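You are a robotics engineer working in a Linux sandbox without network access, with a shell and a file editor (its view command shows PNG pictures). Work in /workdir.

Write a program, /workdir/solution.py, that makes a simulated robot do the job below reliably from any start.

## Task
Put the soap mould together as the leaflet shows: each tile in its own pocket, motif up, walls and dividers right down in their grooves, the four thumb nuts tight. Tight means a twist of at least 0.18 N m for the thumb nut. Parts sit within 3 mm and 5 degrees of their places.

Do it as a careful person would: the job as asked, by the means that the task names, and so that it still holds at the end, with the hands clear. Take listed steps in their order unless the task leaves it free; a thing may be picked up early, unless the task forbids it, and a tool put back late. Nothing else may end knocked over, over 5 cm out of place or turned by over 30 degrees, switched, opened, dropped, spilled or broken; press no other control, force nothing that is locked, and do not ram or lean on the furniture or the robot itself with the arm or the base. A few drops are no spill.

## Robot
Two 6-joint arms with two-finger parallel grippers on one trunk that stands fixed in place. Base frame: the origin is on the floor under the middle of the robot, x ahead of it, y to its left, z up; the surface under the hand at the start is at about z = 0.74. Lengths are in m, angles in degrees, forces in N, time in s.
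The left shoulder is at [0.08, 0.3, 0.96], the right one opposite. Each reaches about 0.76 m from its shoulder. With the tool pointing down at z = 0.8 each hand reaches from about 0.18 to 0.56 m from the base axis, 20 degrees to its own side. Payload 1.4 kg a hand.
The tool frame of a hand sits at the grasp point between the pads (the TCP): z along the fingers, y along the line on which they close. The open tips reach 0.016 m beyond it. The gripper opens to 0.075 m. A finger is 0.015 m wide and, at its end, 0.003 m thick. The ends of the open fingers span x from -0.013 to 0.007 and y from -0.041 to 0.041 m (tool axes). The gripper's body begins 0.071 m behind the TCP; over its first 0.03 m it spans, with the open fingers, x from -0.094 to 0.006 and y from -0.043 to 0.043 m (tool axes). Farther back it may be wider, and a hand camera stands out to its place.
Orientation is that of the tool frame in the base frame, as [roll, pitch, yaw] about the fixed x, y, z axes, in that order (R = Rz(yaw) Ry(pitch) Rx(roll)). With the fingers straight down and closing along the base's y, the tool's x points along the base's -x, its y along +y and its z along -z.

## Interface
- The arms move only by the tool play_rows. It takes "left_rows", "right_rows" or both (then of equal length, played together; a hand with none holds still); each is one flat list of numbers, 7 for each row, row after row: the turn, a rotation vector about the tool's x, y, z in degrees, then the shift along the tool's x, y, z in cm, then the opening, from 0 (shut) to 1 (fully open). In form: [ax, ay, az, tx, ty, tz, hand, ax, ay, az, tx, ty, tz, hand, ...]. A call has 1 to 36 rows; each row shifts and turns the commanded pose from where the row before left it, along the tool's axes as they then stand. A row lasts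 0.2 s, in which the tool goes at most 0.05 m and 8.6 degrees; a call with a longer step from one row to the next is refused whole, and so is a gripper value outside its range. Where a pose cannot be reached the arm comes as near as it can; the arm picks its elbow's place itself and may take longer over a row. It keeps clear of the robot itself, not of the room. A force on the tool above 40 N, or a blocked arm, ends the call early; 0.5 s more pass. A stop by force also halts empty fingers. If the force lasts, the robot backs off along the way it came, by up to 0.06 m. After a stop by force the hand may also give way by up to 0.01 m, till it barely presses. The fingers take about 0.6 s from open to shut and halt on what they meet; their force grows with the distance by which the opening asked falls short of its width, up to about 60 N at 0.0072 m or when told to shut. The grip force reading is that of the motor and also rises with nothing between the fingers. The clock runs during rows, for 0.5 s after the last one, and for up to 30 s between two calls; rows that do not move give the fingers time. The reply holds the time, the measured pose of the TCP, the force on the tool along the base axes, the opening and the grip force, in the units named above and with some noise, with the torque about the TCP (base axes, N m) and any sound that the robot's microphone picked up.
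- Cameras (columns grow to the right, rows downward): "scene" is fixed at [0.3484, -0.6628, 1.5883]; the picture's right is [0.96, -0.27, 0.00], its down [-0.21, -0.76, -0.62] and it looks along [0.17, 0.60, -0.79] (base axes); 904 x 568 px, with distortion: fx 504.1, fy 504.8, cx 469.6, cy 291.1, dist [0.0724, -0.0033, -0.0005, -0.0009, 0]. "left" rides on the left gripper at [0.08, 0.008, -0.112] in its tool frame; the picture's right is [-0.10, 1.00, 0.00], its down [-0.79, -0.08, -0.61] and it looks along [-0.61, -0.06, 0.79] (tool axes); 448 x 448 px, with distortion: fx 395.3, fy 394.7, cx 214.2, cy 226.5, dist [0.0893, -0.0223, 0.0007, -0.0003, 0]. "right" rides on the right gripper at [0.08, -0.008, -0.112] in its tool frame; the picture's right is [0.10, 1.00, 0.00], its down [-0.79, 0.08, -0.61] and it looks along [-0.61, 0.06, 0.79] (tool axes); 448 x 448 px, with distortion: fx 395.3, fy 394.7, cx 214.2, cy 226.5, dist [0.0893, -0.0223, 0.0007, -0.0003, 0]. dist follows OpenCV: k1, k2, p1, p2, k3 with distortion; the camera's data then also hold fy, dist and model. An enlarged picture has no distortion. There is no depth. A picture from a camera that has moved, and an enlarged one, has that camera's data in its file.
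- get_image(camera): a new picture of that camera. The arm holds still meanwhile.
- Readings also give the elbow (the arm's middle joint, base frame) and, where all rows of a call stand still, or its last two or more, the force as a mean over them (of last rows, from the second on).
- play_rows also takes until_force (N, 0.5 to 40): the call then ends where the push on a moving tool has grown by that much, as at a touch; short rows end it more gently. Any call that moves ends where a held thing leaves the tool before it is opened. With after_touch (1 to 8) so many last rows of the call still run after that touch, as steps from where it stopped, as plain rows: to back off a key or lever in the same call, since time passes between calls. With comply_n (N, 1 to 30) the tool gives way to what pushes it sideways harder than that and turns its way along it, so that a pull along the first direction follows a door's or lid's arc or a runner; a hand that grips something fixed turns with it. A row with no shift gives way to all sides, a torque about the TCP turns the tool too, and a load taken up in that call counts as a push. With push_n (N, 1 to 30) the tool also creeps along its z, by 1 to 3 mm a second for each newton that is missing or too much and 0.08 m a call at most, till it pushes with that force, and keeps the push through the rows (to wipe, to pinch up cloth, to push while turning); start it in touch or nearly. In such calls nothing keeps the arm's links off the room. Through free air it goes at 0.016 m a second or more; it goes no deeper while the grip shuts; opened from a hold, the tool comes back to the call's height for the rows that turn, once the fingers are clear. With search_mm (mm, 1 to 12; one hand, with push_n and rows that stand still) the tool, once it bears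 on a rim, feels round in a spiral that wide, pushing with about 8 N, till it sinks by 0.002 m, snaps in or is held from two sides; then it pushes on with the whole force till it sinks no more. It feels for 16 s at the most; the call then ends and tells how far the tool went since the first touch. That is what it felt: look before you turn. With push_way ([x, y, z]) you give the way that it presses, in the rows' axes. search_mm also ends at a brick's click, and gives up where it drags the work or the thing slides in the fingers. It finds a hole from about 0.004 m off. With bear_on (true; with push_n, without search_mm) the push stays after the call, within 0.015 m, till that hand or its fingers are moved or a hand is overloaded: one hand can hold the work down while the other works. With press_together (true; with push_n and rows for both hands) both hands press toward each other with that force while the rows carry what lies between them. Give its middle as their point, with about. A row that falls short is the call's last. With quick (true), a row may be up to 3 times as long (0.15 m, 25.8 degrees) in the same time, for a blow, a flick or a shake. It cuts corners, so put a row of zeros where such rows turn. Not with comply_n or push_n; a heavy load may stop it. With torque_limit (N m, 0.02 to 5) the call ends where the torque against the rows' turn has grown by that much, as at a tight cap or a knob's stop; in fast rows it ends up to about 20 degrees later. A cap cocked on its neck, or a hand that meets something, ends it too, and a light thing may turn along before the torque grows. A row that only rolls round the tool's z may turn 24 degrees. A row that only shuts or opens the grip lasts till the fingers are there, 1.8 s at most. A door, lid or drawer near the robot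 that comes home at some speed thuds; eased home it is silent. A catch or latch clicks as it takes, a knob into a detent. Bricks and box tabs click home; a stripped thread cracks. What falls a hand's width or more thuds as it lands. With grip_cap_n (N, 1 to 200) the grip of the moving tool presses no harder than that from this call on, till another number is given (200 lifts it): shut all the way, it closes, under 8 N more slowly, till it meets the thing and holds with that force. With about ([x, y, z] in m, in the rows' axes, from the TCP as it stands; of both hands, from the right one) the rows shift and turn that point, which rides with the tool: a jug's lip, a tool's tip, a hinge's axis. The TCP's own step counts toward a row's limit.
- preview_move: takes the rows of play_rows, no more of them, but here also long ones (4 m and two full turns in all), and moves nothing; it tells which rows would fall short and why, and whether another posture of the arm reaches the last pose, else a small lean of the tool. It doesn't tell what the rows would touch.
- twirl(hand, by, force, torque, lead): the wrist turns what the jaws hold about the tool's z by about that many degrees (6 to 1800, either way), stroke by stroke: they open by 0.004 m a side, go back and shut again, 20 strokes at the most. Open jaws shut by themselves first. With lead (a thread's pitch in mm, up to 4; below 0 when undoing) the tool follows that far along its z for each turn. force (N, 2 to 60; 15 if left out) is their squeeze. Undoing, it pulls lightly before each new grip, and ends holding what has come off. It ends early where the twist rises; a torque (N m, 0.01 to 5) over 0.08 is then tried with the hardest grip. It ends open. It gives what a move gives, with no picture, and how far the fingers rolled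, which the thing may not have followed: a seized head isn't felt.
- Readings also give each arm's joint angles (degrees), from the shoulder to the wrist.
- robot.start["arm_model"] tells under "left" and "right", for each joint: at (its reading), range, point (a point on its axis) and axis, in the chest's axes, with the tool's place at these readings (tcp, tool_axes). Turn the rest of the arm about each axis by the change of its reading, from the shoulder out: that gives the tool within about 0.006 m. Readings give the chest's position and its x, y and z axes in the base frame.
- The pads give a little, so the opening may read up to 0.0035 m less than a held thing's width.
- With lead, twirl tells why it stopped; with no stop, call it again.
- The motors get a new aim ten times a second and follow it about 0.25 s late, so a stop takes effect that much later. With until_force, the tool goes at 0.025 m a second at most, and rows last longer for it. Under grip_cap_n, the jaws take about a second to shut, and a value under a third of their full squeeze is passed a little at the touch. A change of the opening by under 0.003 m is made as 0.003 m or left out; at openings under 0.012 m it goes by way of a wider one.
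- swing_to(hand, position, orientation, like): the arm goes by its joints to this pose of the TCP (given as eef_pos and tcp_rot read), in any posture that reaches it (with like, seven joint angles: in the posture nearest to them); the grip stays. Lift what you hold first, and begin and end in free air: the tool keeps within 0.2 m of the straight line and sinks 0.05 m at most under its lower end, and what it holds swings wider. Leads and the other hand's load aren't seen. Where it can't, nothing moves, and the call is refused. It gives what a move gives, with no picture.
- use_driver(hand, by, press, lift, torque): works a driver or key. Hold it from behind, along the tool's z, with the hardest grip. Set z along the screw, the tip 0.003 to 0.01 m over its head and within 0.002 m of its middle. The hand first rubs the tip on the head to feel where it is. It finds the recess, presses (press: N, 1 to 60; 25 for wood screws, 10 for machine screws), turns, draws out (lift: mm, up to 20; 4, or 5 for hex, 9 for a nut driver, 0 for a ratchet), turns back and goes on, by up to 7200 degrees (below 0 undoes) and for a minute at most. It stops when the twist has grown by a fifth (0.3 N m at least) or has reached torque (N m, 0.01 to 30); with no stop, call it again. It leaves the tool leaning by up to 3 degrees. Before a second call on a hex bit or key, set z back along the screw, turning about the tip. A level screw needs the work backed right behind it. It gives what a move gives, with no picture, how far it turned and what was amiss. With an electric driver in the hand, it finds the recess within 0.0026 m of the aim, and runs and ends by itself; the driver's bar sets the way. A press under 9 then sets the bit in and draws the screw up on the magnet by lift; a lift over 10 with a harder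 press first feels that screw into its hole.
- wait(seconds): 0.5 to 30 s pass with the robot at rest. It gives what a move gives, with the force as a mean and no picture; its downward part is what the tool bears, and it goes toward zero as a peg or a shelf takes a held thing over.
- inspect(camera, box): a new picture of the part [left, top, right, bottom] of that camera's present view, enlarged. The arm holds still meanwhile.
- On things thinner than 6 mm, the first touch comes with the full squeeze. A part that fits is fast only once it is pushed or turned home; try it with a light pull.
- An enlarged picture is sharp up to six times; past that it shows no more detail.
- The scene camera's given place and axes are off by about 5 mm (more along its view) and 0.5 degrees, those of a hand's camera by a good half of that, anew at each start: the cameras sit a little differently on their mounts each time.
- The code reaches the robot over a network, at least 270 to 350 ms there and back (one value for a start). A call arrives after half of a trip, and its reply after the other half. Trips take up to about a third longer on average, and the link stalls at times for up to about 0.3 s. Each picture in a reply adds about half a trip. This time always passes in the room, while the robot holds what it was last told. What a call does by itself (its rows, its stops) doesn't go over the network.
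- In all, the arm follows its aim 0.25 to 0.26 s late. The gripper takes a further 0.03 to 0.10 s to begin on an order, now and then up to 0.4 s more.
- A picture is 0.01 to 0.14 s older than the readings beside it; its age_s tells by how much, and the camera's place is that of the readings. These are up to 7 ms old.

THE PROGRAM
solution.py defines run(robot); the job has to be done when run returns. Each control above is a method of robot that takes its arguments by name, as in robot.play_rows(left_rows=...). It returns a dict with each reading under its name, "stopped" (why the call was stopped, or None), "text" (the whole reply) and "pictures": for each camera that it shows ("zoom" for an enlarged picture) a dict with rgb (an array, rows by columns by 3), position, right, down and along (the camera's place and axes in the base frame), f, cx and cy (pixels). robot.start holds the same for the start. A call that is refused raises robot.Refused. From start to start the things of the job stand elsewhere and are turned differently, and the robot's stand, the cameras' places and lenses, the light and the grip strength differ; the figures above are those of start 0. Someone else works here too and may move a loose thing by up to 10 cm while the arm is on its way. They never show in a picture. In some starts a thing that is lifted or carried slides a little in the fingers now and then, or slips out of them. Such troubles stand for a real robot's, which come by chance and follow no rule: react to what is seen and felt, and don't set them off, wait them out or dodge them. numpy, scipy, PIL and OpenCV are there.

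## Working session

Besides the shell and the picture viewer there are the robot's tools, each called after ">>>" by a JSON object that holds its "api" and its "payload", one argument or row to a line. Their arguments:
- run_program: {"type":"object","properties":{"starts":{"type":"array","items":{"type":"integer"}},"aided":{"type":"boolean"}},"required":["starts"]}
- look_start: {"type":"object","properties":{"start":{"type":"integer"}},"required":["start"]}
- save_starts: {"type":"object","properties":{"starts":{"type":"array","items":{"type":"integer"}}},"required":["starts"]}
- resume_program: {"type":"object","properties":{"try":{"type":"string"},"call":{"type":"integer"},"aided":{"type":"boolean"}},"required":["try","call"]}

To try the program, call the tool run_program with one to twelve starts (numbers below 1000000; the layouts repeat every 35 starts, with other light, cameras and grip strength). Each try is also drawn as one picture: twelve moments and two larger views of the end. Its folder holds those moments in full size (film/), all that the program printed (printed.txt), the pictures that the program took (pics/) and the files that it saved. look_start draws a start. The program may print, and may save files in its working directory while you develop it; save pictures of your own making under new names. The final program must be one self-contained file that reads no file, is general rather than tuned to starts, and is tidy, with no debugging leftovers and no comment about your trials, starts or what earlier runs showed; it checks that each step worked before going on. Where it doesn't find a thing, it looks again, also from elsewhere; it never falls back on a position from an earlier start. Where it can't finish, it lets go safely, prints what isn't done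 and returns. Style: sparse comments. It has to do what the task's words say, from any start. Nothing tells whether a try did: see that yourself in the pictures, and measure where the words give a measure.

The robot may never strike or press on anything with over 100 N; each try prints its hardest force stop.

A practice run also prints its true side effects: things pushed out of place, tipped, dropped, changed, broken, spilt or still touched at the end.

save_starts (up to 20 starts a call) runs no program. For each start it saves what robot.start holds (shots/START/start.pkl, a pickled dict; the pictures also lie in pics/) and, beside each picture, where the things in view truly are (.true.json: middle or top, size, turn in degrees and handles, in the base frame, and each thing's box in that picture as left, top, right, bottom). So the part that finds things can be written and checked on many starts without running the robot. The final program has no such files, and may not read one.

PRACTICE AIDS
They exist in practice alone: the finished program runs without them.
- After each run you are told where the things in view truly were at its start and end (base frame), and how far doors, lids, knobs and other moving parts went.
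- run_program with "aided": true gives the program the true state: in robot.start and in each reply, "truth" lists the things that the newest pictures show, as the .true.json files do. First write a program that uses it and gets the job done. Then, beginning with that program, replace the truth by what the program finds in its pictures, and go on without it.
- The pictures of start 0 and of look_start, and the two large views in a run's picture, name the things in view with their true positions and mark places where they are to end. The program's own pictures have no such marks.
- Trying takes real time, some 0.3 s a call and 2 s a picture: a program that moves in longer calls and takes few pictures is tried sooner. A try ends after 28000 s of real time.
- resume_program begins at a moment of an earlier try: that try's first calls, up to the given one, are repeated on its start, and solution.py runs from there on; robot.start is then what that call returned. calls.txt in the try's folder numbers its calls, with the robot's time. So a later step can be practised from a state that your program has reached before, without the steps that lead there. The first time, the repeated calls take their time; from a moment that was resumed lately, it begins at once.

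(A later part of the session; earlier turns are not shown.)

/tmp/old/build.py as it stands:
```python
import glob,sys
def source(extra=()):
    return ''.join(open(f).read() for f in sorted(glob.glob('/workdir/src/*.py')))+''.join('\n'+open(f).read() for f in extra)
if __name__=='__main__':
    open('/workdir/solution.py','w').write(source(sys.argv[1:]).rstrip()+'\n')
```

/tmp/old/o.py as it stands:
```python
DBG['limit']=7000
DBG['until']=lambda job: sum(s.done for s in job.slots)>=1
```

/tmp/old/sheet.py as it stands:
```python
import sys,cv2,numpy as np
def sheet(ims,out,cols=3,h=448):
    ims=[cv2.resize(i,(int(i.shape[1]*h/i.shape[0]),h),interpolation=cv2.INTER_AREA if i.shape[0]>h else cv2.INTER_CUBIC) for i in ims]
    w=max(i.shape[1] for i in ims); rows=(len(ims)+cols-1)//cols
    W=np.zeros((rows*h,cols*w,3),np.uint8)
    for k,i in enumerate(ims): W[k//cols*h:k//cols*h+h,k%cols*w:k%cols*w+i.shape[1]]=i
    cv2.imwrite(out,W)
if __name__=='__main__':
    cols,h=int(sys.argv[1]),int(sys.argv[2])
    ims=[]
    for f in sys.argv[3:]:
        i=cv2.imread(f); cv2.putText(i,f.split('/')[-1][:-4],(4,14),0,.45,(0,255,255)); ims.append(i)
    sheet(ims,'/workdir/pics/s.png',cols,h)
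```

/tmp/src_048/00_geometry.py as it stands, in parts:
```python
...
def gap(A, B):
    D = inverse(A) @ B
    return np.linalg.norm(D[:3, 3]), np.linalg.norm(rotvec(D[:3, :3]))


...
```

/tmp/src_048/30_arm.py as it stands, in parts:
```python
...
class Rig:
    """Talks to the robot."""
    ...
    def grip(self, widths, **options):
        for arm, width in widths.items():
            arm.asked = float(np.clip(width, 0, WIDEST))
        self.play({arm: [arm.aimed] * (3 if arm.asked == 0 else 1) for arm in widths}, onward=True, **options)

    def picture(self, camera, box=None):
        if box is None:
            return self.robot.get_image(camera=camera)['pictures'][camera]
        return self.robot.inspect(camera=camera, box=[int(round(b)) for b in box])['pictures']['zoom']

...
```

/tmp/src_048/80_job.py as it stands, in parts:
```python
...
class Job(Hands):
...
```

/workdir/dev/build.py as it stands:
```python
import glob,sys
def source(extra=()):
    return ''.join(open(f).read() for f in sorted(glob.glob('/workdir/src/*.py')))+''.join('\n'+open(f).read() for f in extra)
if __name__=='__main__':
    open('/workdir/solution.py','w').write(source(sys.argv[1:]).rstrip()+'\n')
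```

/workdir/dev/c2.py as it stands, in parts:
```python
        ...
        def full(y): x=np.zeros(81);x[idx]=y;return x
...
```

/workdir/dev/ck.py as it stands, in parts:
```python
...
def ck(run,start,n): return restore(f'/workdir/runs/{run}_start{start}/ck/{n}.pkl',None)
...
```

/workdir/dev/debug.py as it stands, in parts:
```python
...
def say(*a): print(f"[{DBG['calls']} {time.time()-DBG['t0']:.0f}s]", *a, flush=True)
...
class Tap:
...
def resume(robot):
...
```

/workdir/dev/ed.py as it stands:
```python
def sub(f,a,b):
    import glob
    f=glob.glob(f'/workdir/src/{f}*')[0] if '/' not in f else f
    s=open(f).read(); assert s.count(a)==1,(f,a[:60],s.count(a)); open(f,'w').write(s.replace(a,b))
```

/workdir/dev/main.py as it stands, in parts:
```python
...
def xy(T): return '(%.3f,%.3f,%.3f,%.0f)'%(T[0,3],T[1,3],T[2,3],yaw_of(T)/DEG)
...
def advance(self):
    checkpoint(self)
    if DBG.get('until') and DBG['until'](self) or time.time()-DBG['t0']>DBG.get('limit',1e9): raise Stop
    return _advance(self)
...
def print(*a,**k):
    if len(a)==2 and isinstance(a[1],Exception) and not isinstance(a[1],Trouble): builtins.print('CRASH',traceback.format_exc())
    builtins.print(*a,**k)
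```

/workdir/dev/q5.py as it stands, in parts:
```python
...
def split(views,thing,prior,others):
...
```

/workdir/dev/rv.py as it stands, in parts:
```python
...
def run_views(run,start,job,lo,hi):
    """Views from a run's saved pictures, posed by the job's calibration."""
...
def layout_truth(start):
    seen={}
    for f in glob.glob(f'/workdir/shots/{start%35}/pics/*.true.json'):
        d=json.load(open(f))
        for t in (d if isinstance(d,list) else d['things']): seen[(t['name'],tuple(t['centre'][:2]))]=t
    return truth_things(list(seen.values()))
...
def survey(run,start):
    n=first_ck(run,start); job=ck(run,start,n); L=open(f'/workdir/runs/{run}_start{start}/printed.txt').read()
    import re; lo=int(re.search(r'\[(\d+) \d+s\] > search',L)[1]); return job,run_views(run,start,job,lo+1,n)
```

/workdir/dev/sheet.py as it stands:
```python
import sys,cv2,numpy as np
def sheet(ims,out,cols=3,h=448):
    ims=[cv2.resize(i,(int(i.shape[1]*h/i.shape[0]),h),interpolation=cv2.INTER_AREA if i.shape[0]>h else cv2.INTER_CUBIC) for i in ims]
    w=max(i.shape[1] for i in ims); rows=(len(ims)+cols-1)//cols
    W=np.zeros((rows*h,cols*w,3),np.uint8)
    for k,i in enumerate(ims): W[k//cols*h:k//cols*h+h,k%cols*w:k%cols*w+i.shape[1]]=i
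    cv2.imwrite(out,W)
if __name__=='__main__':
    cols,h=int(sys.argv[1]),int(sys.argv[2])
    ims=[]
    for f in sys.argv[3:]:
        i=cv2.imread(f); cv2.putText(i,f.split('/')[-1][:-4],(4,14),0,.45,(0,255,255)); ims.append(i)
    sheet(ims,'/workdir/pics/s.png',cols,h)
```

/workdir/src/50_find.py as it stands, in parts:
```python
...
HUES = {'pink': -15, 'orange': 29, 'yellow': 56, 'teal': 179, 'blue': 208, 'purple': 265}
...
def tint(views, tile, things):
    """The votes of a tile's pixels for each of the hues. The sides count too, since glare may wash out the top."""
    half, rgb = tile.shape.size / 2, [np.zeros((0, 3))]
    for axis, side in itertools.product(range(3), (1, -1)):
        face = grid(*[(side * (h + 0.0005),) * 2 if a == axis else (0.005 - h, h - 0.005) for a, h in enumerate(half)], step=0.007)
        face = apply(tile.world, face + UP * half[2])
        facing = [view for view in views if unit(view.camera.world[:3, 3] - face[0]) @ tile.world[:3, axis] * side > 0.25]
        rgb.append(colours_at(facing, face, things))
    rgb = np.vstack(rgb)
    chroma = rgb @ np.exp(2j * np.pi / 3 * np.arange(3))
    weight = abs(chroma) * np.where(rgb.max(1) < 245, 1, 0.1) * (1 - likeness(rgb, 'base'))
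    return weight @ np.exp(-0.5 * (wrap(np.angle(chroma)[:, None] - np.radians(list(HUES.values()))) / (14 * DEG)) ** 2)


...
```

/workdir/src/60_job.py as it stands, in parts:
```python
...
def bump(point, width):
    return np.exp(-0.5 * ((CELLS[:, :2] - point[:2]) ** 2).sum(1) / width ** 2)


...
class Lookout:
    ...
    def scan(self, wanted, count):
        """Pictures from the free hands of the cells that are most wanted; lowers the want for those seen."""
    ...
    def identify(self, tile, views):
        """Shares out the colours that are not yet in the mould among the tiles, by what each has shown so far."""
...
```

```bash
cd /workdir && PYTHONPATH=dev python - <<'E'
from ed import sub
sub('60','''        names = [t.name for t in tiles]
        votes = np.array([np.ones(len(HUES)) * 30 + t.tint * (t in self.things) for t in tiles])
        shares = (votes / votes.sum(1, keepdims=True))[:, [list(HUES).index(name) for name in names]]
        for t, column in zip(tiles, linear_sum_assignment(-np.log(shares))[1]):
            t.name = names[column]
''','''        votes = [dict(zip(HUES, np.log(np.full(len(HUES), 30) + t.tint * (t in self.things)))) for t in tiles]
        orders = itertools.permutations(t.name for t in tiles)
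        for t, name in zip(tiles, max(orders, key=lambda order: sum(vote[name] for vote, name in zip(votes, order)))):
            t.name = name
''')
E
cd dev; cat > q23.py <<'E'
from rv import *
for run,s in [('048',x) for x in (165,152,153,155,156,157,158,159,162,163)]+[('042',x) for x in (106,107,109,112,114,115,116,99,76,110)]:
    job,V=survey(run,s); truth=layout_truth(s); out=[]
    for i,t in enumerate(job.parts):
        if t.kind=='tile' and t in job.things:
            U=sorted([u for u in truth if u.kind=='tile'],key=lambda u:gap(u.world,t.world)[0]); true=U[0].name if gap(U[0].world,t.world)[0]<0.045 else t.name
            v=tint(V,t,job.things); k=list(HUES).index(true); out.append((true,'%s %5d:%-5d'%(true[:3],v[k],np.delete(v,k).max())))
    print(s,' | '.join(o for _,o in sorted(out)),flush=True)
job=ck('048',165,57); V=run_views('048',165,job,35,57)
for t in job.parts[:6]: t.tint=0
for t in job.parts[:6]: job.identify(t,V)
print([(t.name,xy(t.world)) for t in job.parts[:6]])
E
timeout 550 python q23.py; cd ..; cat > dev/x_nut.py <<'E'
MODE=open('/workdir/dev/mode.txt').read().split()
def run(robot):
    robot=Tap(robot); self=job=resume(robot); rig=job.rig
    _close=Job.close
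    def close(self,way):
        _close(self,way); say('closed',way.arm.opening,rig.reply[way.arm.name+'_finger_force'])
        if MODE[0]=='light':
            rig.grip({way.arm:way.arm.width-0.002}); say('eased',way.arm.opening,rig.reply[way.arm.name+'_finger_force'])
    Job.close=close
    _play=Rig.play
    def play(self,paths,**o):
        try: r=_play(self,paths,**o)
        except Trouble: r='left the tool'
        if r and 'left the tool' in r:
            say('w',[a.opening for a in rig.arms])
            for k in range(3): rig.picture('right')
            raise Stop
        return r
    Rig.play=play
    try:
        job.advance(); job.advance()
    except Stop: pass
    say(robot.wait(seconds=2)['text'][-200:])
    rig.right.held=None
    for v in job.scan(bump(np.array([0.31,-0.15]),0.08),2): pass
    print(' '*2100+'.')
E
echo full > dev/mode.txt; python dev/build.py dev/debug.py dev/main.py dev/x_nut.py
```

```text
165 blu  1506:2139  | ora  6507:3321  | pin   308:77    | pur  2478:116   | tea  9255:896   | yel  1601:1000 
152 blu 14899:1061  | ora 18661:3507  | pin  5698:9     | pur 11600:2     | tea 24743:4624  | yel 13966:2542 
153 blu  7323:1098  | ora 16090:2631  | pin  5656:33    | pur 16214:6     | tea 27069:4515  | yel  3762:818  
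155 blu 12978:875   | ora 14094:2140  | pin  5600:253   | pur 13121:97    | tea 16319:1487  | yel  6369:1950 
156 blu  5006:1155  | ora 14763:1827  | pin  4770:90    | pur  9357:131   | tea 45597:6893  | yel  6382:2932 
157 blu  7118:950   | ora 12689:2826  | pin  3048:87    | pur  8314:4     | tea 21950:3573  | yel  5245:688  
158 blu  8180:1126  | ora  7682:1121  | pin  7723:215   | pur 12336:94    | tea 39388:5677  | yel  3539:706  
159 blu 18524:885   | ora  7957:771   | pin  3902:89    | pur 10838:0     | tea 28787:3156  | yel  5613:1852 
162 blu 12660:1313  | ora  9860:1469  | pin  4255:36    | pur  6141:199   | tea 32905:6237  | yel  2976:670  
163 blu  8651:560   | ora  5330:736   | pin  3375:47    | pur  1955:2     | tea 21386:2617  | yel  1297:372  
106 blu  5791:683   | ora 14386:3187  | pin  1557:32    | pur  5767:91    | tea 19422:3632  | yel  7964:1163 
107 blu  4988:409   | ora  7379:790   | pin  2672:138   | pur  6976:4     | tea 18354:2551  | yel  1683:346  
109 blu  8946:841   | ora 12118:1938  | pin  3456:86    | pur 10772:7     | tea 25944:3024  | yel  7863:1686 
112 blu  8392:780   | ora 18186:2618  | pin  6787:99    | pur  9798:24    | tea 27439:4068  | yel  3898:1033 
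114 blu 18797:1522  | ora  9253:1023  | pin  3836:37    | pur 19539:8     | tea 20640:2838  | yel   525:66   
115 blu  6178:468   | ora 13506:1633  | pin  4404:46    | pur  7807:17    | tea 23951:3052  | yel  2255:657  
116 blu 11984:754   | ora 11191:1214  | pin  6204:267   | pur 11912:3     | tea 31156:3608  | yel   884:119  
99 blu  1120:745   | ora 11547:2555  | pin  1197:4     | pur  6807:307   | tea 23488:4777  | yel   624:53   
76 blu  2196:244   | ora  2148:618   | pin   798:94    | pur  3538:121   | tea 20775:5086  | yel  2891:600  
110 blu  6855:735   | ora 12667:2316  | pin  8673:154   | pur  5735:12    | tea 23447:2979  | yel 13515:4080 
[('purple', '(0.434,-0.255,0.740,1)'), ('blue', '(0.370,-0.361,0.740,-177)'), ('teal', '(0.521,-0.279,0.740,173)'), ('orange', '(0.504,-0.541,0.740,-103)'), ('yellow', '(0.381,-0.468,0.740,179)'), ('pink', '(0.467,-0.368,0.740,172)')]
```

```bash
cd /workdir && sed -i 's/np.where(rgb.max(1) < 245, 1, 0.1) \* (1 - likeness/np.where(rgb.max(1) < 245, 1, 0.03) * (1 - likeness/' src/50_find.py; python dev/build.py dev/debug.py dev/main.py dev/x_nut.py
```

```text
(no output)
```

>>> {"api": "resume_program", "payload": {
  "try": "048_start153",
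  "call": 677
}}

```text
start 153: the program ran to its end; ended at 1258 s after 17 calls; force stops 0; side effects: none; picture: runs/049_start153/film.png
truly, at the start (base frame, m): mould base middle [0.585, 0.02, 0.786], turned -9.0 degrees; pink motif tile middle [0.472, -0.322, 0.747], turned -66.0 degrees; yellow motif tile middle [0.333, -0.492, 0.747], turned -111.0 degrees; teal motif tile middle [0.519, -0.191, 0.747], turned -106.0 degrees; purple motif tile middle [0.399, -0.135, 0.747], turned 1.0 degrees; orange motif tile middle [0.449, -0.5, 0.747], turned 41.0 degrees; blue motif tile middle [0.358, -0.331, 0.747], turned -87.0 degrees; long wall middle [0.333, 0.254, 0.765], turned -92.0 degrees; end wall middle [0.441, 0.293, 0.765], turned 99.0 degrees; cross divider middle [0.633, 0.265, 0.771], turned -84.0 degrees; clamp bar middle [0.661, -0.464, 0.745], turned 121.0 degrees; long wall middle [0.39, 0.293, 0.765], turned 90.0 degrees; end wall middle [0.503, 0.282, 0.765], turned -98.0 degrees; cross divider middle [0.672, 0.269, 0.771], turned -84.0 degrees; clamp bar middle [0.661, -0.234, 0.745], turned 100.0 degrees; long divider middle [0.593, 0.26, 0.771], turned -84.0 degrees
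truly, at the end (base frame, m): mould base middle [0.434, 0.007, 0.786], turned 4.0 degrees; pink motif tile middle [0.374, 0.041, 0.762], turned 4.0 degrees; yellow motif tile middle [0.432, 0.045, 0.762], turned 4.0 degrees; teal motif tile middle [0.489, 0.049, 0.762], turned 4.0 degrees; purple motif tile middle [0.381, -0.036, 0.762], turned 4.0 degrees; orange motif tile middle [0.437, -0.032, 0.762], turned -176.0 degrees; blue motif tile middle [0.494, -0.028, 0.762], turned 4.0 degrees; long wall middle [0.429, 0.09, 0.785], turned -176.0 degrees; end wall middle [0.345, 0.0, 0.785], turned -86.0 degrees; cross divider middle [0.463, 0.009, 0.785], turned 94.0 degrees; clamp bar middle [0.331, 0.0, 0.815], turned -86.0 degrees; long wall middle [0.441, -0.077, 0.785], turned 4.0 degrees; end wall middle [0.524, 0.012, 0.785], turned 94.0 degrees; cross divider middle [0.407, 0.004, 0.785], turned 94.0 degrees; clamp bar middle [0.538, 0.014, 0.815], turned -86.0 degrees; long divider middle [0.435, 0.007, 0.785], turned -176.0 degrees
allow a turn about the tool's z of: [30.0, -210.0]", 'stopped in row 1 (right hand): the held thing left the tool; the commanded pose is now the measured one']
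[686 909s] w [0.075, 0.0]
[690 912s] ht_joint angles: [23.5, 24.7, 0.0, 120.8, 33.8, 86.0, 82.5]
right_elbow: [0.1798, -0.2479, 1.2]
chest position: [0.0001, 0.0001, 0.9602]
chest axes: [[1.0, 0.0, 0.0], [0.0, 1.0, 0.0], [0.0, 0.0, 1.0]]
                                                                                                                                                                                                                                                                                                                                                                                                                                                                                                                                                                                                                                                                                                                                                                                                                                                                                                                                                                                                                                                                                                                                                                                                                                                                                                                                                                                                                                                                                                                                                                                                                                                                                                                                                                                                                                                                                                                                                                                                                                                                                                                                                                                    .
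```

```bash
cd /workdir && ls && cat dev/o.py && cat dev/x_nut.py && cat dev/mode.txt && wc -l src/*.py && ls runs | tail -8 && ls runs/049_start153/pics
```

```text
dev
pics
runs
shots
solution.py
src
src_bak1
start0
DBG['limit']=7000
MODE=open('/workdir/dev/mode.txt').read().split()
def run(robot):
    robot=Tap(robot); self=job=resume(robot); rig=job.rig
    _close=Job.close
    def close(self,way):
        _close(self,way); say('closed',way.arm.opening,rig.reply[way.arm.name+'_finger_force'])
        if MODE[0]=='light':
            rig.grip({way.arm:way.arm.width-0.002}); say('eased',way.arm.opening,rig.reply[way.arm.name+'_finger_force'])
    Job.close=close
    _play=Rig.play
    def play(self,paths,**o):
        try: r=_play(self,paths,**o)
        except Trouble: r='left the tool'
        if r and 'left the tool' in r:
            say('w',[a.opening for a in rig.arms])
            for k in range(3): rig.picture('right')
            raise Stop
        return r
    Rig.play=play
    try:
        job.advance(); job.advance()
    except Stop: pass
    say(robot.wait(seconds=2)['text'][-200:])
    rig.right.held=None
    for v in job.scan(bump(np.array([0.31,-0.15]),0.08),2): pass
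    print(' '*2100+'.')
full
   129 src/00_geometry.py
   187 src/10_shapes.py
   271 src/20_vision.py
   277 src/30_arm.py
   575 src/40_plan.py
   402 src/50_find.py
   342 src/60_job.py
   308 src/70_hands.py
   278 src/80_job.py
  2769 total
048_start156
048_start157
048_start158
048_start159
048_start162
048_start163
048_start165
049_start153
733_left.json
733_left.png
736_right.json
736_right.png
744_right.json
744_right.png
745_right.json
745_right.png
746_right.json
746_right.png
749_right.json
749_right.png
751_right.json
751_right.png
```

```bash
cd /workdir && cat runs/049_start153/printed.txt | cut -c1-220 | tail -30; cd runs/049_start153/pics && python /workdir/dev/sheet.py 3 448 736_right.png 744_right.png 745_right.png 746_right.png 749_right.png 751_right.png; ls -la /workdir/pics/s.png
```

```text
[677 894s] resumed /workdir/runs/048_start153/ck/677.pkl
[677 894s] > return_rack
[677 894s] > pick right nut(0.313,-0.151,0.740,0) cost 0.3 lean 0 tilt 5 at 1 open 42
[678 897s] TEXT ["left joints allow a turn about the tool's z of: [120.0, -120.0]"]
[679 899s] TEXT ["right joints allow a turn about the tool's z of: [30.0, -210.0]"]
[680 900s]  fit sight 0.62/257 base 0.76/51 [-0.9  0.3  0.   0.   0.  -0.4]|nut 0.79/61 [-1.2  0.9  0.   0.   0.  -0.3] [-0.4  0.2  1.5 -0.5 -0.3 -0. ]
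[681 901s] TEXT ["right joints allow a turn about the tool's z of: [30.0, -210.0]"]
[684 903s] closed 0.0241 54.2
[685 905s] > place right slot nut (-0.104,0.084,0.086,20)
[686 909s] STOPPED play_rows stopped in row 1 (right hand): the held thing left the tool; the commanded pose is now the measured one
[686 909s] TEXT ["right joints allow a turn about the tool's z of: [30.0, -210.0]", 'stopped in row 1 (right hand): the held thing left the tool; the commanded pose is now the measured one']
[686 909s] w [0.075, 0.0]
[690 912s] ht_joint angles: [23.5, 24.7, 0.0, 120.8, 33.8, 86.0, 82.5]
right_elbow: [0.1798, -0.2479, 1.2]
chest position: [0.0001, 0.0001, 0.9602]
chest axes: [[1.0, 0.0, 0.0], [0.0, 1.0, 0.0], [0.0, 0.0, 1.0]]
                                                                                                                                                                                                                            
-rw-r--r-- 1 agent agent 1543282 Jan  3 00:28 /workdir/pics/s.png
```

```bash
cd /workdir && cat src/70_hands.py
```

```text
# ---------------------------------------------------------------- what the hands do

def spiral(part, T, radius, rows):
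    """Poses that circle in on this one; a long part is also turned to and fro."""
    middle, length = (T @ part.T)[:3, 3], part.shape.size[0]
    twist = UP * 1.2 / length * (length > 0.1)
    return [shift(r * np.cos(k), r * np.sin(k)) @ about(middle, twist * r * np.sin(0.6 * k)) @ T
            for r, k in zip(np.linspace(radius, 0, rows), np.arange(rows) * np.pi / 4 + RNG.uniform(0, 6))]


class Hands(Lookout):
    def press(self, arm, poses, force):
        """Lets the tool creep straight down, till it pushes with that force, while it goes through these poses."""
        path = self.rig.reachable(arm, poses + [raised(poses[-1], -0.01)])
        way = arm.read[:3, :3].T @ unit(path.pop()[:3, 3] - path[-1][:3, 3])
        return self.rig.play({arm: path}, push_n=force, push_way=way.tolist())

    def rise(self, arm, height=HOVER):
        """Lifts the tool straight up, as far as the arm can."""
        start = arm.tool.T
        for _ in range(3):
            risen = arm.tool.T[2, 3] - start[2, 3]
            poses = line(raised(start, risen), raised(start, height), 0.015)
            poses = poses[:np.r_[arm.ease(arm.solve(poses)) > -6 * DEG, False].argmin()]
            if poses and risen < height - 0.007:
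                self.rig.follow({arm: self.rig.reachable(arm, poses)})

    def withdraw(self, arms):
        """Takes these hands, all at once, up from the table or back from the other hand, and turns their arms outwards."""
        paths = {}
        for arm in arms:
            q = arm.solve(arm.tool.T @ shift(z=-0.05))
            if arm.tool.T[2, 3] < TABLE + 0.15 or arm.ease(q) < 0:
                q = lifted(arm, arm.q, TABLE + 0.15)
            paths[arm] = self.rig.rows_through(arm, [q, q - (0.25, 0, 0, 0, 0, 0)], 0.02)
        self.rig.follow(paths)

    def approach(self, arm, thing, target, opening):
        """Brings the tool over a pose that is tied to a thing, and corrects it by what the hand's camera shows."""
        self.use(arm)
        self.swing(arm, lookout(arm, raised(target(), HOVER)), opening)
        for reach in (5, 2, 2):
            self.sight(arm, thing, reach)
            hover = lookout(arm, raised(target(), HOVER))
            if gap(arm.tool.T, hover)[0] < 0.003:
                break
            self.rig.move(arm, hover)
        return target()

    def close(self, way):
        arm, part = way.arm, way.part
        self.rig.grip({arm: 0}, grip_cap_n=200)
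        if not max(-0.004, -0.6 * way.width) < arm.opening - way.width < 0.002:
            self.rig.grip({arm: way.opening})
            raise Trouble(f'the fingers missed the {part.name}')
        part.attach(arm.tool)
        middle = apply(part.T, UP * part.shape.size[2] / 2)
        across = part.T[:3, :3] @ way.grasp[:3, 1]
        part.T = shift(y=-middle[1]) @ about(middle, np.cross(across, (0, 1, 0))) @ part.T
        arm.held, arm.way, arm.width, arm.tries = part, way, arm.opening, 0

    def release(self, arm, spare=0.004):
        part, arm.held = arm.held, None
        self.rig.grip({arm: arm.width + 0.001 + spare})
        part.attach(None)

    def pick(self, way):
        arm, part, rig = way.arm, way.part, self.rig
        part.handled += 1
        F, size = stance(part)
        depth = size[2] + 0.003 - apply(inverse(F) @ way.pick(), TIPS)[:, 2].min()
        clear = lambda: shift(*depth * stance(part)[0][:3, 2]) @ way.pick()
        self.approach(arm, part, lambda: raised(clear(), -depth), way.opening)
        T, F = way.pick(), stance(part)[0]
        rig.settle(arm, clear(), 0.001, tries=2)
        rig.move(arm, T, step=0.012)
        rig.settle(arm, T, 0.0012, tries=2)
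        if gap(arm.tool.T, T)[0] > 0.004:
            raise Trouble(f'the hand does not get down to the {part.name}')
        in_mould = not gaps(size, np.array([planar(F)[0]]), planar(F)[1], [self.base]).any()
        if propped(part):
            part.T = about(F[:3, 3], F[:3, 0] * way.lean) @ part.T
            rig.move(arm, part.T @ way.grasp, step=0.006)
        self.close(way)
        self.rise(arm, max(HOVER, in_mould * (ENTRY[part.kind] + 0.01)))

    def put_down(self, arm, goal, blindly=False):
        part = arm.held
        self.swing(arm, raised(goal @ inverse(part.T), 0.06 if blindly else 0.02))
        if not blindly:
            self.watch([arm], part, 1, mould=False)
        T = goal @ inverse(part.T)
        self.rig.play({arm: self.rig.rows_along(arm, [raised(T, 0.008), raised(T, -0.001)], 0.005)}, until_force=18)
        if not blindly:
            self.rig.settle(arm, T, 0.002, tries=1)
        self.release(arm, 0.008)
        part.T = flat(*part.T[:2, 3], 0, 0) @ shift(*-goal[:2, 3]) @ goal
        self.rise(arm)
        if part.kind == 'nut' and goal[2, 2] < 0.9:
            self.lose(part)
            self.search()
        else:
            part.T = stance(part)[0] if part.kind == 'nut' else part.T
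            self.sight(arm, part)

    def hand_over(self, give, take, meeting):
        giver, taker, part, rig = give.arm, take.arm, give.part, self.rig
        self.pick(give)
        self.swing(giver, meeting @ give.grasp)
        self.swing(taker, part.world @ take.grasp @ shift(z=-0.05), take.opening)
        for doubt, back in ((1, 0.025), (0.5, 0)):
            self.watch([giver, taker], part, doubt, mould=False)
            rig.settle(taker, part.world @ take.grasp @ shift(z=-back), 0.0012, tries=2)
        self.close(take)
        giver.held = None
        rig.grip({giver: give.opening})
        rig.move(giver, giver.tool.T @ shift(z=-0.05))
        self.park(giver)

    def misfit(self, part, where):
        """How far the corners of the part's underside are beside their places, and how high the lowest and the highest are."""
        points = corners(part.shape.hull[0])[::2] * (part.kind != 'nut')
        off = apply(inverse(self.base.world @ where) @ part.world, points) - points
        return abs(off[:, :2]).max(), off[:, 2].min(), off[:, 2].max()

    def seated(self, part, where):
        aside, low, high = self.misfit(part, where)
        return aside < 0.004 and low < 0.0035 and high < min(0.55 * ENTRY[part.kind], 0.005)

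    def fix(self, part, slot, where):
        slot.part, part.parent, part.T = part, self.base, where.copy()

    def holding(self, arm, where, height):
        """The tool's pose that has its part that high over a place, as level as the arm's reach allows."""
        goal = self.base.world @ where
        tilt = np.cross(UP, (inverse(goal) @ arm.held.world)[:3, 2])
        return arm.first_reached([raised(goal @ pose(turn(share * tilt)) @ inverse(arm.held.T), height) for share in (0, 0.3, 0.6, 1)])

    def place(self, arm, slot, where):
        """Sets a part over its place while both cameras watch, dips it till it enters, and then works it home."""
        rig, part, entry = self.rig, arm.held, ENTRY[slot.kind]
        tool_at = functools.partial(self.holding, arm, where)
        self.use(arm)
        self.swing(arm, arm.first_reached([tool_at(entry + height) for height in (0.012, 0.008, 0.005)]))
        arms = [arm] + [rig.other(arm)] * self.observe(rig.other(arm), self.base.world @ where, part)
        self.watch(arms, part, 1)
        for height in (0.008, 0.005, 0.005):
            rig.follow({arm: rig.way_in(arm, tool_at(entry + height))})
            self.watch(arms, part, 0.5)
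            if self.misfit(part, where)[0] < 0.0015:
                break
        if part.name != slot.name:
            raise Trouble(f'the tile in the hand turns out to be {part.name}')
        dips = pushes = 0
        reached = np.inf
        while not self.seated(part, where):
            aside, low, high = self.misfit(part, where)
            entered = aside < 0.004 and high < entry - (0.0015 if high - low < 0.005 else 0.01)
            if entered and pushes > 3 and high < entry / 2:
                break
            if dips > 10 or pushes > 5 or arm.pivoted() > 25 * DEG:
                raise Trouble(f'the {part.name} does not go home')
            if entered and high < reached - 0.004:
                depth = entry - 0.014 if high > entry - 0.008 > 0.03 else -0.002
                rig.play({arm: rig.rows_along(arm, [tool_at(depth)], 0.005)}, until_force=18)
                reached = high
            elif entered:
                pushes += 1
                self.press(arm, spiral(part, tool_at((low + high) / 2), min(0.001 * pushes, 0.003), 16), 8)
            elif part.kind == 'tile' and aside < 0.004 and dips % 3:
                level = lambda T: flat(*T[:2, 3], 0, yaw_of(T))
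                self.press(arm, spiral(part, level(self.base.world @ where) @ inverse(level(part.world)) @ arm.tool.T, 0.005, 32), 6)
                dips += 1
            else:
                if dips:
                    rig.trim(arm, 0.7, low < entry + 0.0015)
                over, under = tool_at(entry + 0.003), tool_at(entry - 0.005)
                dip = line(over, under, 0.003) + spiral(part, under, 0.003, 20 * (dips % 3 == 2))
                rig.play({arm: rig.way_in(arm, over) + rig.reachable(arm, dip)})
                dips, reached = dips + 1, np.inf
            self.watch(arms, part, 0.6)
        self.release(arm, 0.003)
        part.T = raised(self.base.world @ where, max(self.misfit(part, where)[1] - 0.004, 0) / 2)
        self.rise(arm)
        part.attach(self.base)
        self.watch(arms, part, 0.6)
        if not self.seated(part, where):
            part.attach(None)
            raise Trouble(f'the {part.name} does not sit right')
        self.fix(part, slot, where)

    def follow_nut(self, arm, nut):
        """Fits the mould, with the nut on its stud, to a new picture."""
        mould, before = [self.base] + self.riders(self.base), nut.T
        view = self.rig.look(arm)
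        for k in (1, 3):
            priors = {nut: spread((0, 0, 1), 0), self.base: on_table(3 * k, 1.2 * k), arm.tool: spread(0.7, 0.15)}
            fit = Fit([view], mould, priors, self.things, spacing=3)
            if fit.search([self.base, arm.tool], mould, 4000 * k).search([nut], [nut], 100).refine().support()[0] > 0.41 + 0.01 * k * k:
                arm.keep_fix()
                nut.T = before
                return
            fit.undo()
        self.lose(self.base)
        raise Trouble('the mould is not where it was')

    def tighten(self, slot):
        """Spins a nut most of the way down with a light grip, then turns it with the full grip till it resists."""
        rig, nut = self.rig, slot.part
        nut.handled += 1
        arm, tilt, first, last, entry = strokes(rig.arms, nut)
        turning = lambda a, b, step: rig.reachable(arm, [
            raised(nut_pose(nut, yaw, tilt), min(yaw - a, 0) * PITCH) for yaw in np.linspace(a, b, int(abs(a - b) / step) + 2)])
        twist = lambda: rig.reply[arm.name + '_moment'][2]
        self.use(arm)
        self.swing(arm, raised(nut_pose(nut, entry, tilt), HOVER), 0.042)
        self.follow_nut(arm, nut)
        rig.move(arm, raised(nut_pose(nut, entry, tilt), 0.015), nut_pose(nut, entry, tilt), step=0.012)
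        start, idle = entry, [0.1]
        for _ in range(int(11 * 2 * np.pi / (first - last)) + 3):
            rig.settle(arm, nut_pose(nut, start, tilt), 0.0018, 0, tries=1)
            rig.settle(arm, nut_pose(nut, start, tilt), 0.0035, 0, tries=1)
            if gap(arm.tool.T, nut_pose(nut, start, tilt))[0] > 0.006:
                raise Trouble('the fingers do not get round the nut')
            arm.asked, yaw = 0, last
            spinning = nut.T[2, 3] + (last - start) * PITCH > NUT_SEAT + 0.0004
            if spinning:
                stopped = rig.play({arm: turning(start, last, 13 * DEG)}, quick=True, grip_cap_n=12)
                idle.append(twist())
            else:
                rig.grip({arm: 0}, grip_cap_n=200)
                ends = np.linspace(start, last, int((start - last) / (40 * DEG)) + 2)
                for begin, yaw in zip(ends, ends[1:]):
                    stopped = rig.play({arm: turning(begin, yaw, 5 * DEG)[1:]}, onward=True, torque_limit=0.45)
                    slot.tight = 'torque' in (stopped or '') or twist() > max(np.median(idle), 0.1) + 0.26
                    if slot.tight or stopped:
                        break
            if stopped:
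                yaw = last + (yaw_of(arm.tool.T @ inverse(nut_pose(nut, last, tilt))) + 0.3) % (2 * np.pi) - 0.3
            elif arm.opening < 0.018:
                slot.part, slot.tight = None, False
                self.lose(nut)
                raise Trouble('the nut is not on its stud')
            nut.T[2, 3] = NUT_SEAT if stopped else max(nut.T[2, 3] + (yaw - start) * PITCH, NUT_SEAT)
            start = entry if slot.tight else first
            if stopped or not spinning:
                rig.grip({arm: 0.042})
            arm.asked = 0.042
            rig.follow({arm: turning(yaw, start, 22 * DEG)}, onward=True, quick=True)
            if slot.tight:
                return self.rise(arm)
            self.follow_nut(arm, nut)
        raise Trouble('a nut does not get tight')

    def slide(self, arm, thing, touch, move, hook):
        """Moves a thing along the table with the shut fingertips, which either press on it or reach behind it."""
        rig = self.rig
        thing.handled += 1
        T = self.approach(arm, thing, lambda: thing.world @ touch, 0)
        rig.move(arm, raised(T, HOVER), raised(T, 0.002), step=0.012)
        tips = apply(T, TIPS).mean(0)
        pull = apply(move, tips) - tips
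        if hook:
            rig.move(arm, shift(*pull + 0.012 * unit(pull)) @ T, step=0.008)
            rig.move(arm, shift(*pull) @ T, step=0.008)
        else:
            self.press(arm, [T] * 5 + line(T, shift(*pull + 0.005 * unit(pull)) @ T, 0.008), 8 if thing is self.rack else 5)
        thing.T = move @ thing.T
        self.rise(arm)
        if grounded(thing):
            self.sight(arm, thing, 12)
        else:
            self.lose(thing)
            self.search()

    def drag_base(self, target):
        """Pinches a stud with each hand and takes the base to the target, or part of the way."""
        rig, base = self.rig, self.base
        height = max([0.062] + [t.T[2, 3] + t.shape.size[2] + 0.002 for t in self.riders(base) if t.kind != 'nut'])
        studs = [np.r_[slot.poses[0][:2, 3], height] for slot in self.steps[-1] if not slot.part]
        for share in (1, 0.6, 0.3):
            goal = between(base.world, target, share)
            grips = base_drag(rig.arms, base, goal, studs, self.around(base, *self.riders(base)))
            if grips:
                break
        else:
            raise Trouble('the hands cannot take hold of the base')
        self.use(rig.left)
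        planned = base.world
        at = lambda arm, B: shift(*apply(B, grips[arm][0]) - apply(planned, grips[arm][0])) @ grips[arm][1]
        for arm in rig.arms:
            self.swing(arm, raised(at(arm, base.world), 0.045), 0.026)
            self.sight(arm, base)
        for rise in (0.033, 0):
            rig.follow({arm: rig.rows_along(arm, [raised(at(arm, base.world), rise)], 0.012) for arm in rig.arms})
        rig.grip({arm: 0 for arm in rig.arms}, grip_cap_n=15)
        if not all(0.002 < arm.opening < 0.009 for arm in rig.arms):
            raise Trouble('the fingers missed a stud')
        way = line(base.world, goal, 0.009, 3 * DEG)
        base.T = goal
        for poses in (way, [goal] * 2, [goal] * 2):
            rig.follow({arm: rig.reachable(arm, [at(arm, B) for B in poses]) for arm in rig.arms})
            if all(gap(arm.tool.T, at(arm, goal))[0] < 0.004 for arm in rig.arms):
                break
        rig.grip({arm: 0.026 for arm in rig.arms})
        rig.follow({arm: rig.rows_along(arm, [raised(at(arm, goal), 0.045)], 0.015) for arm in rig.arms})
        self.sight(rig.right, base, 10)
```

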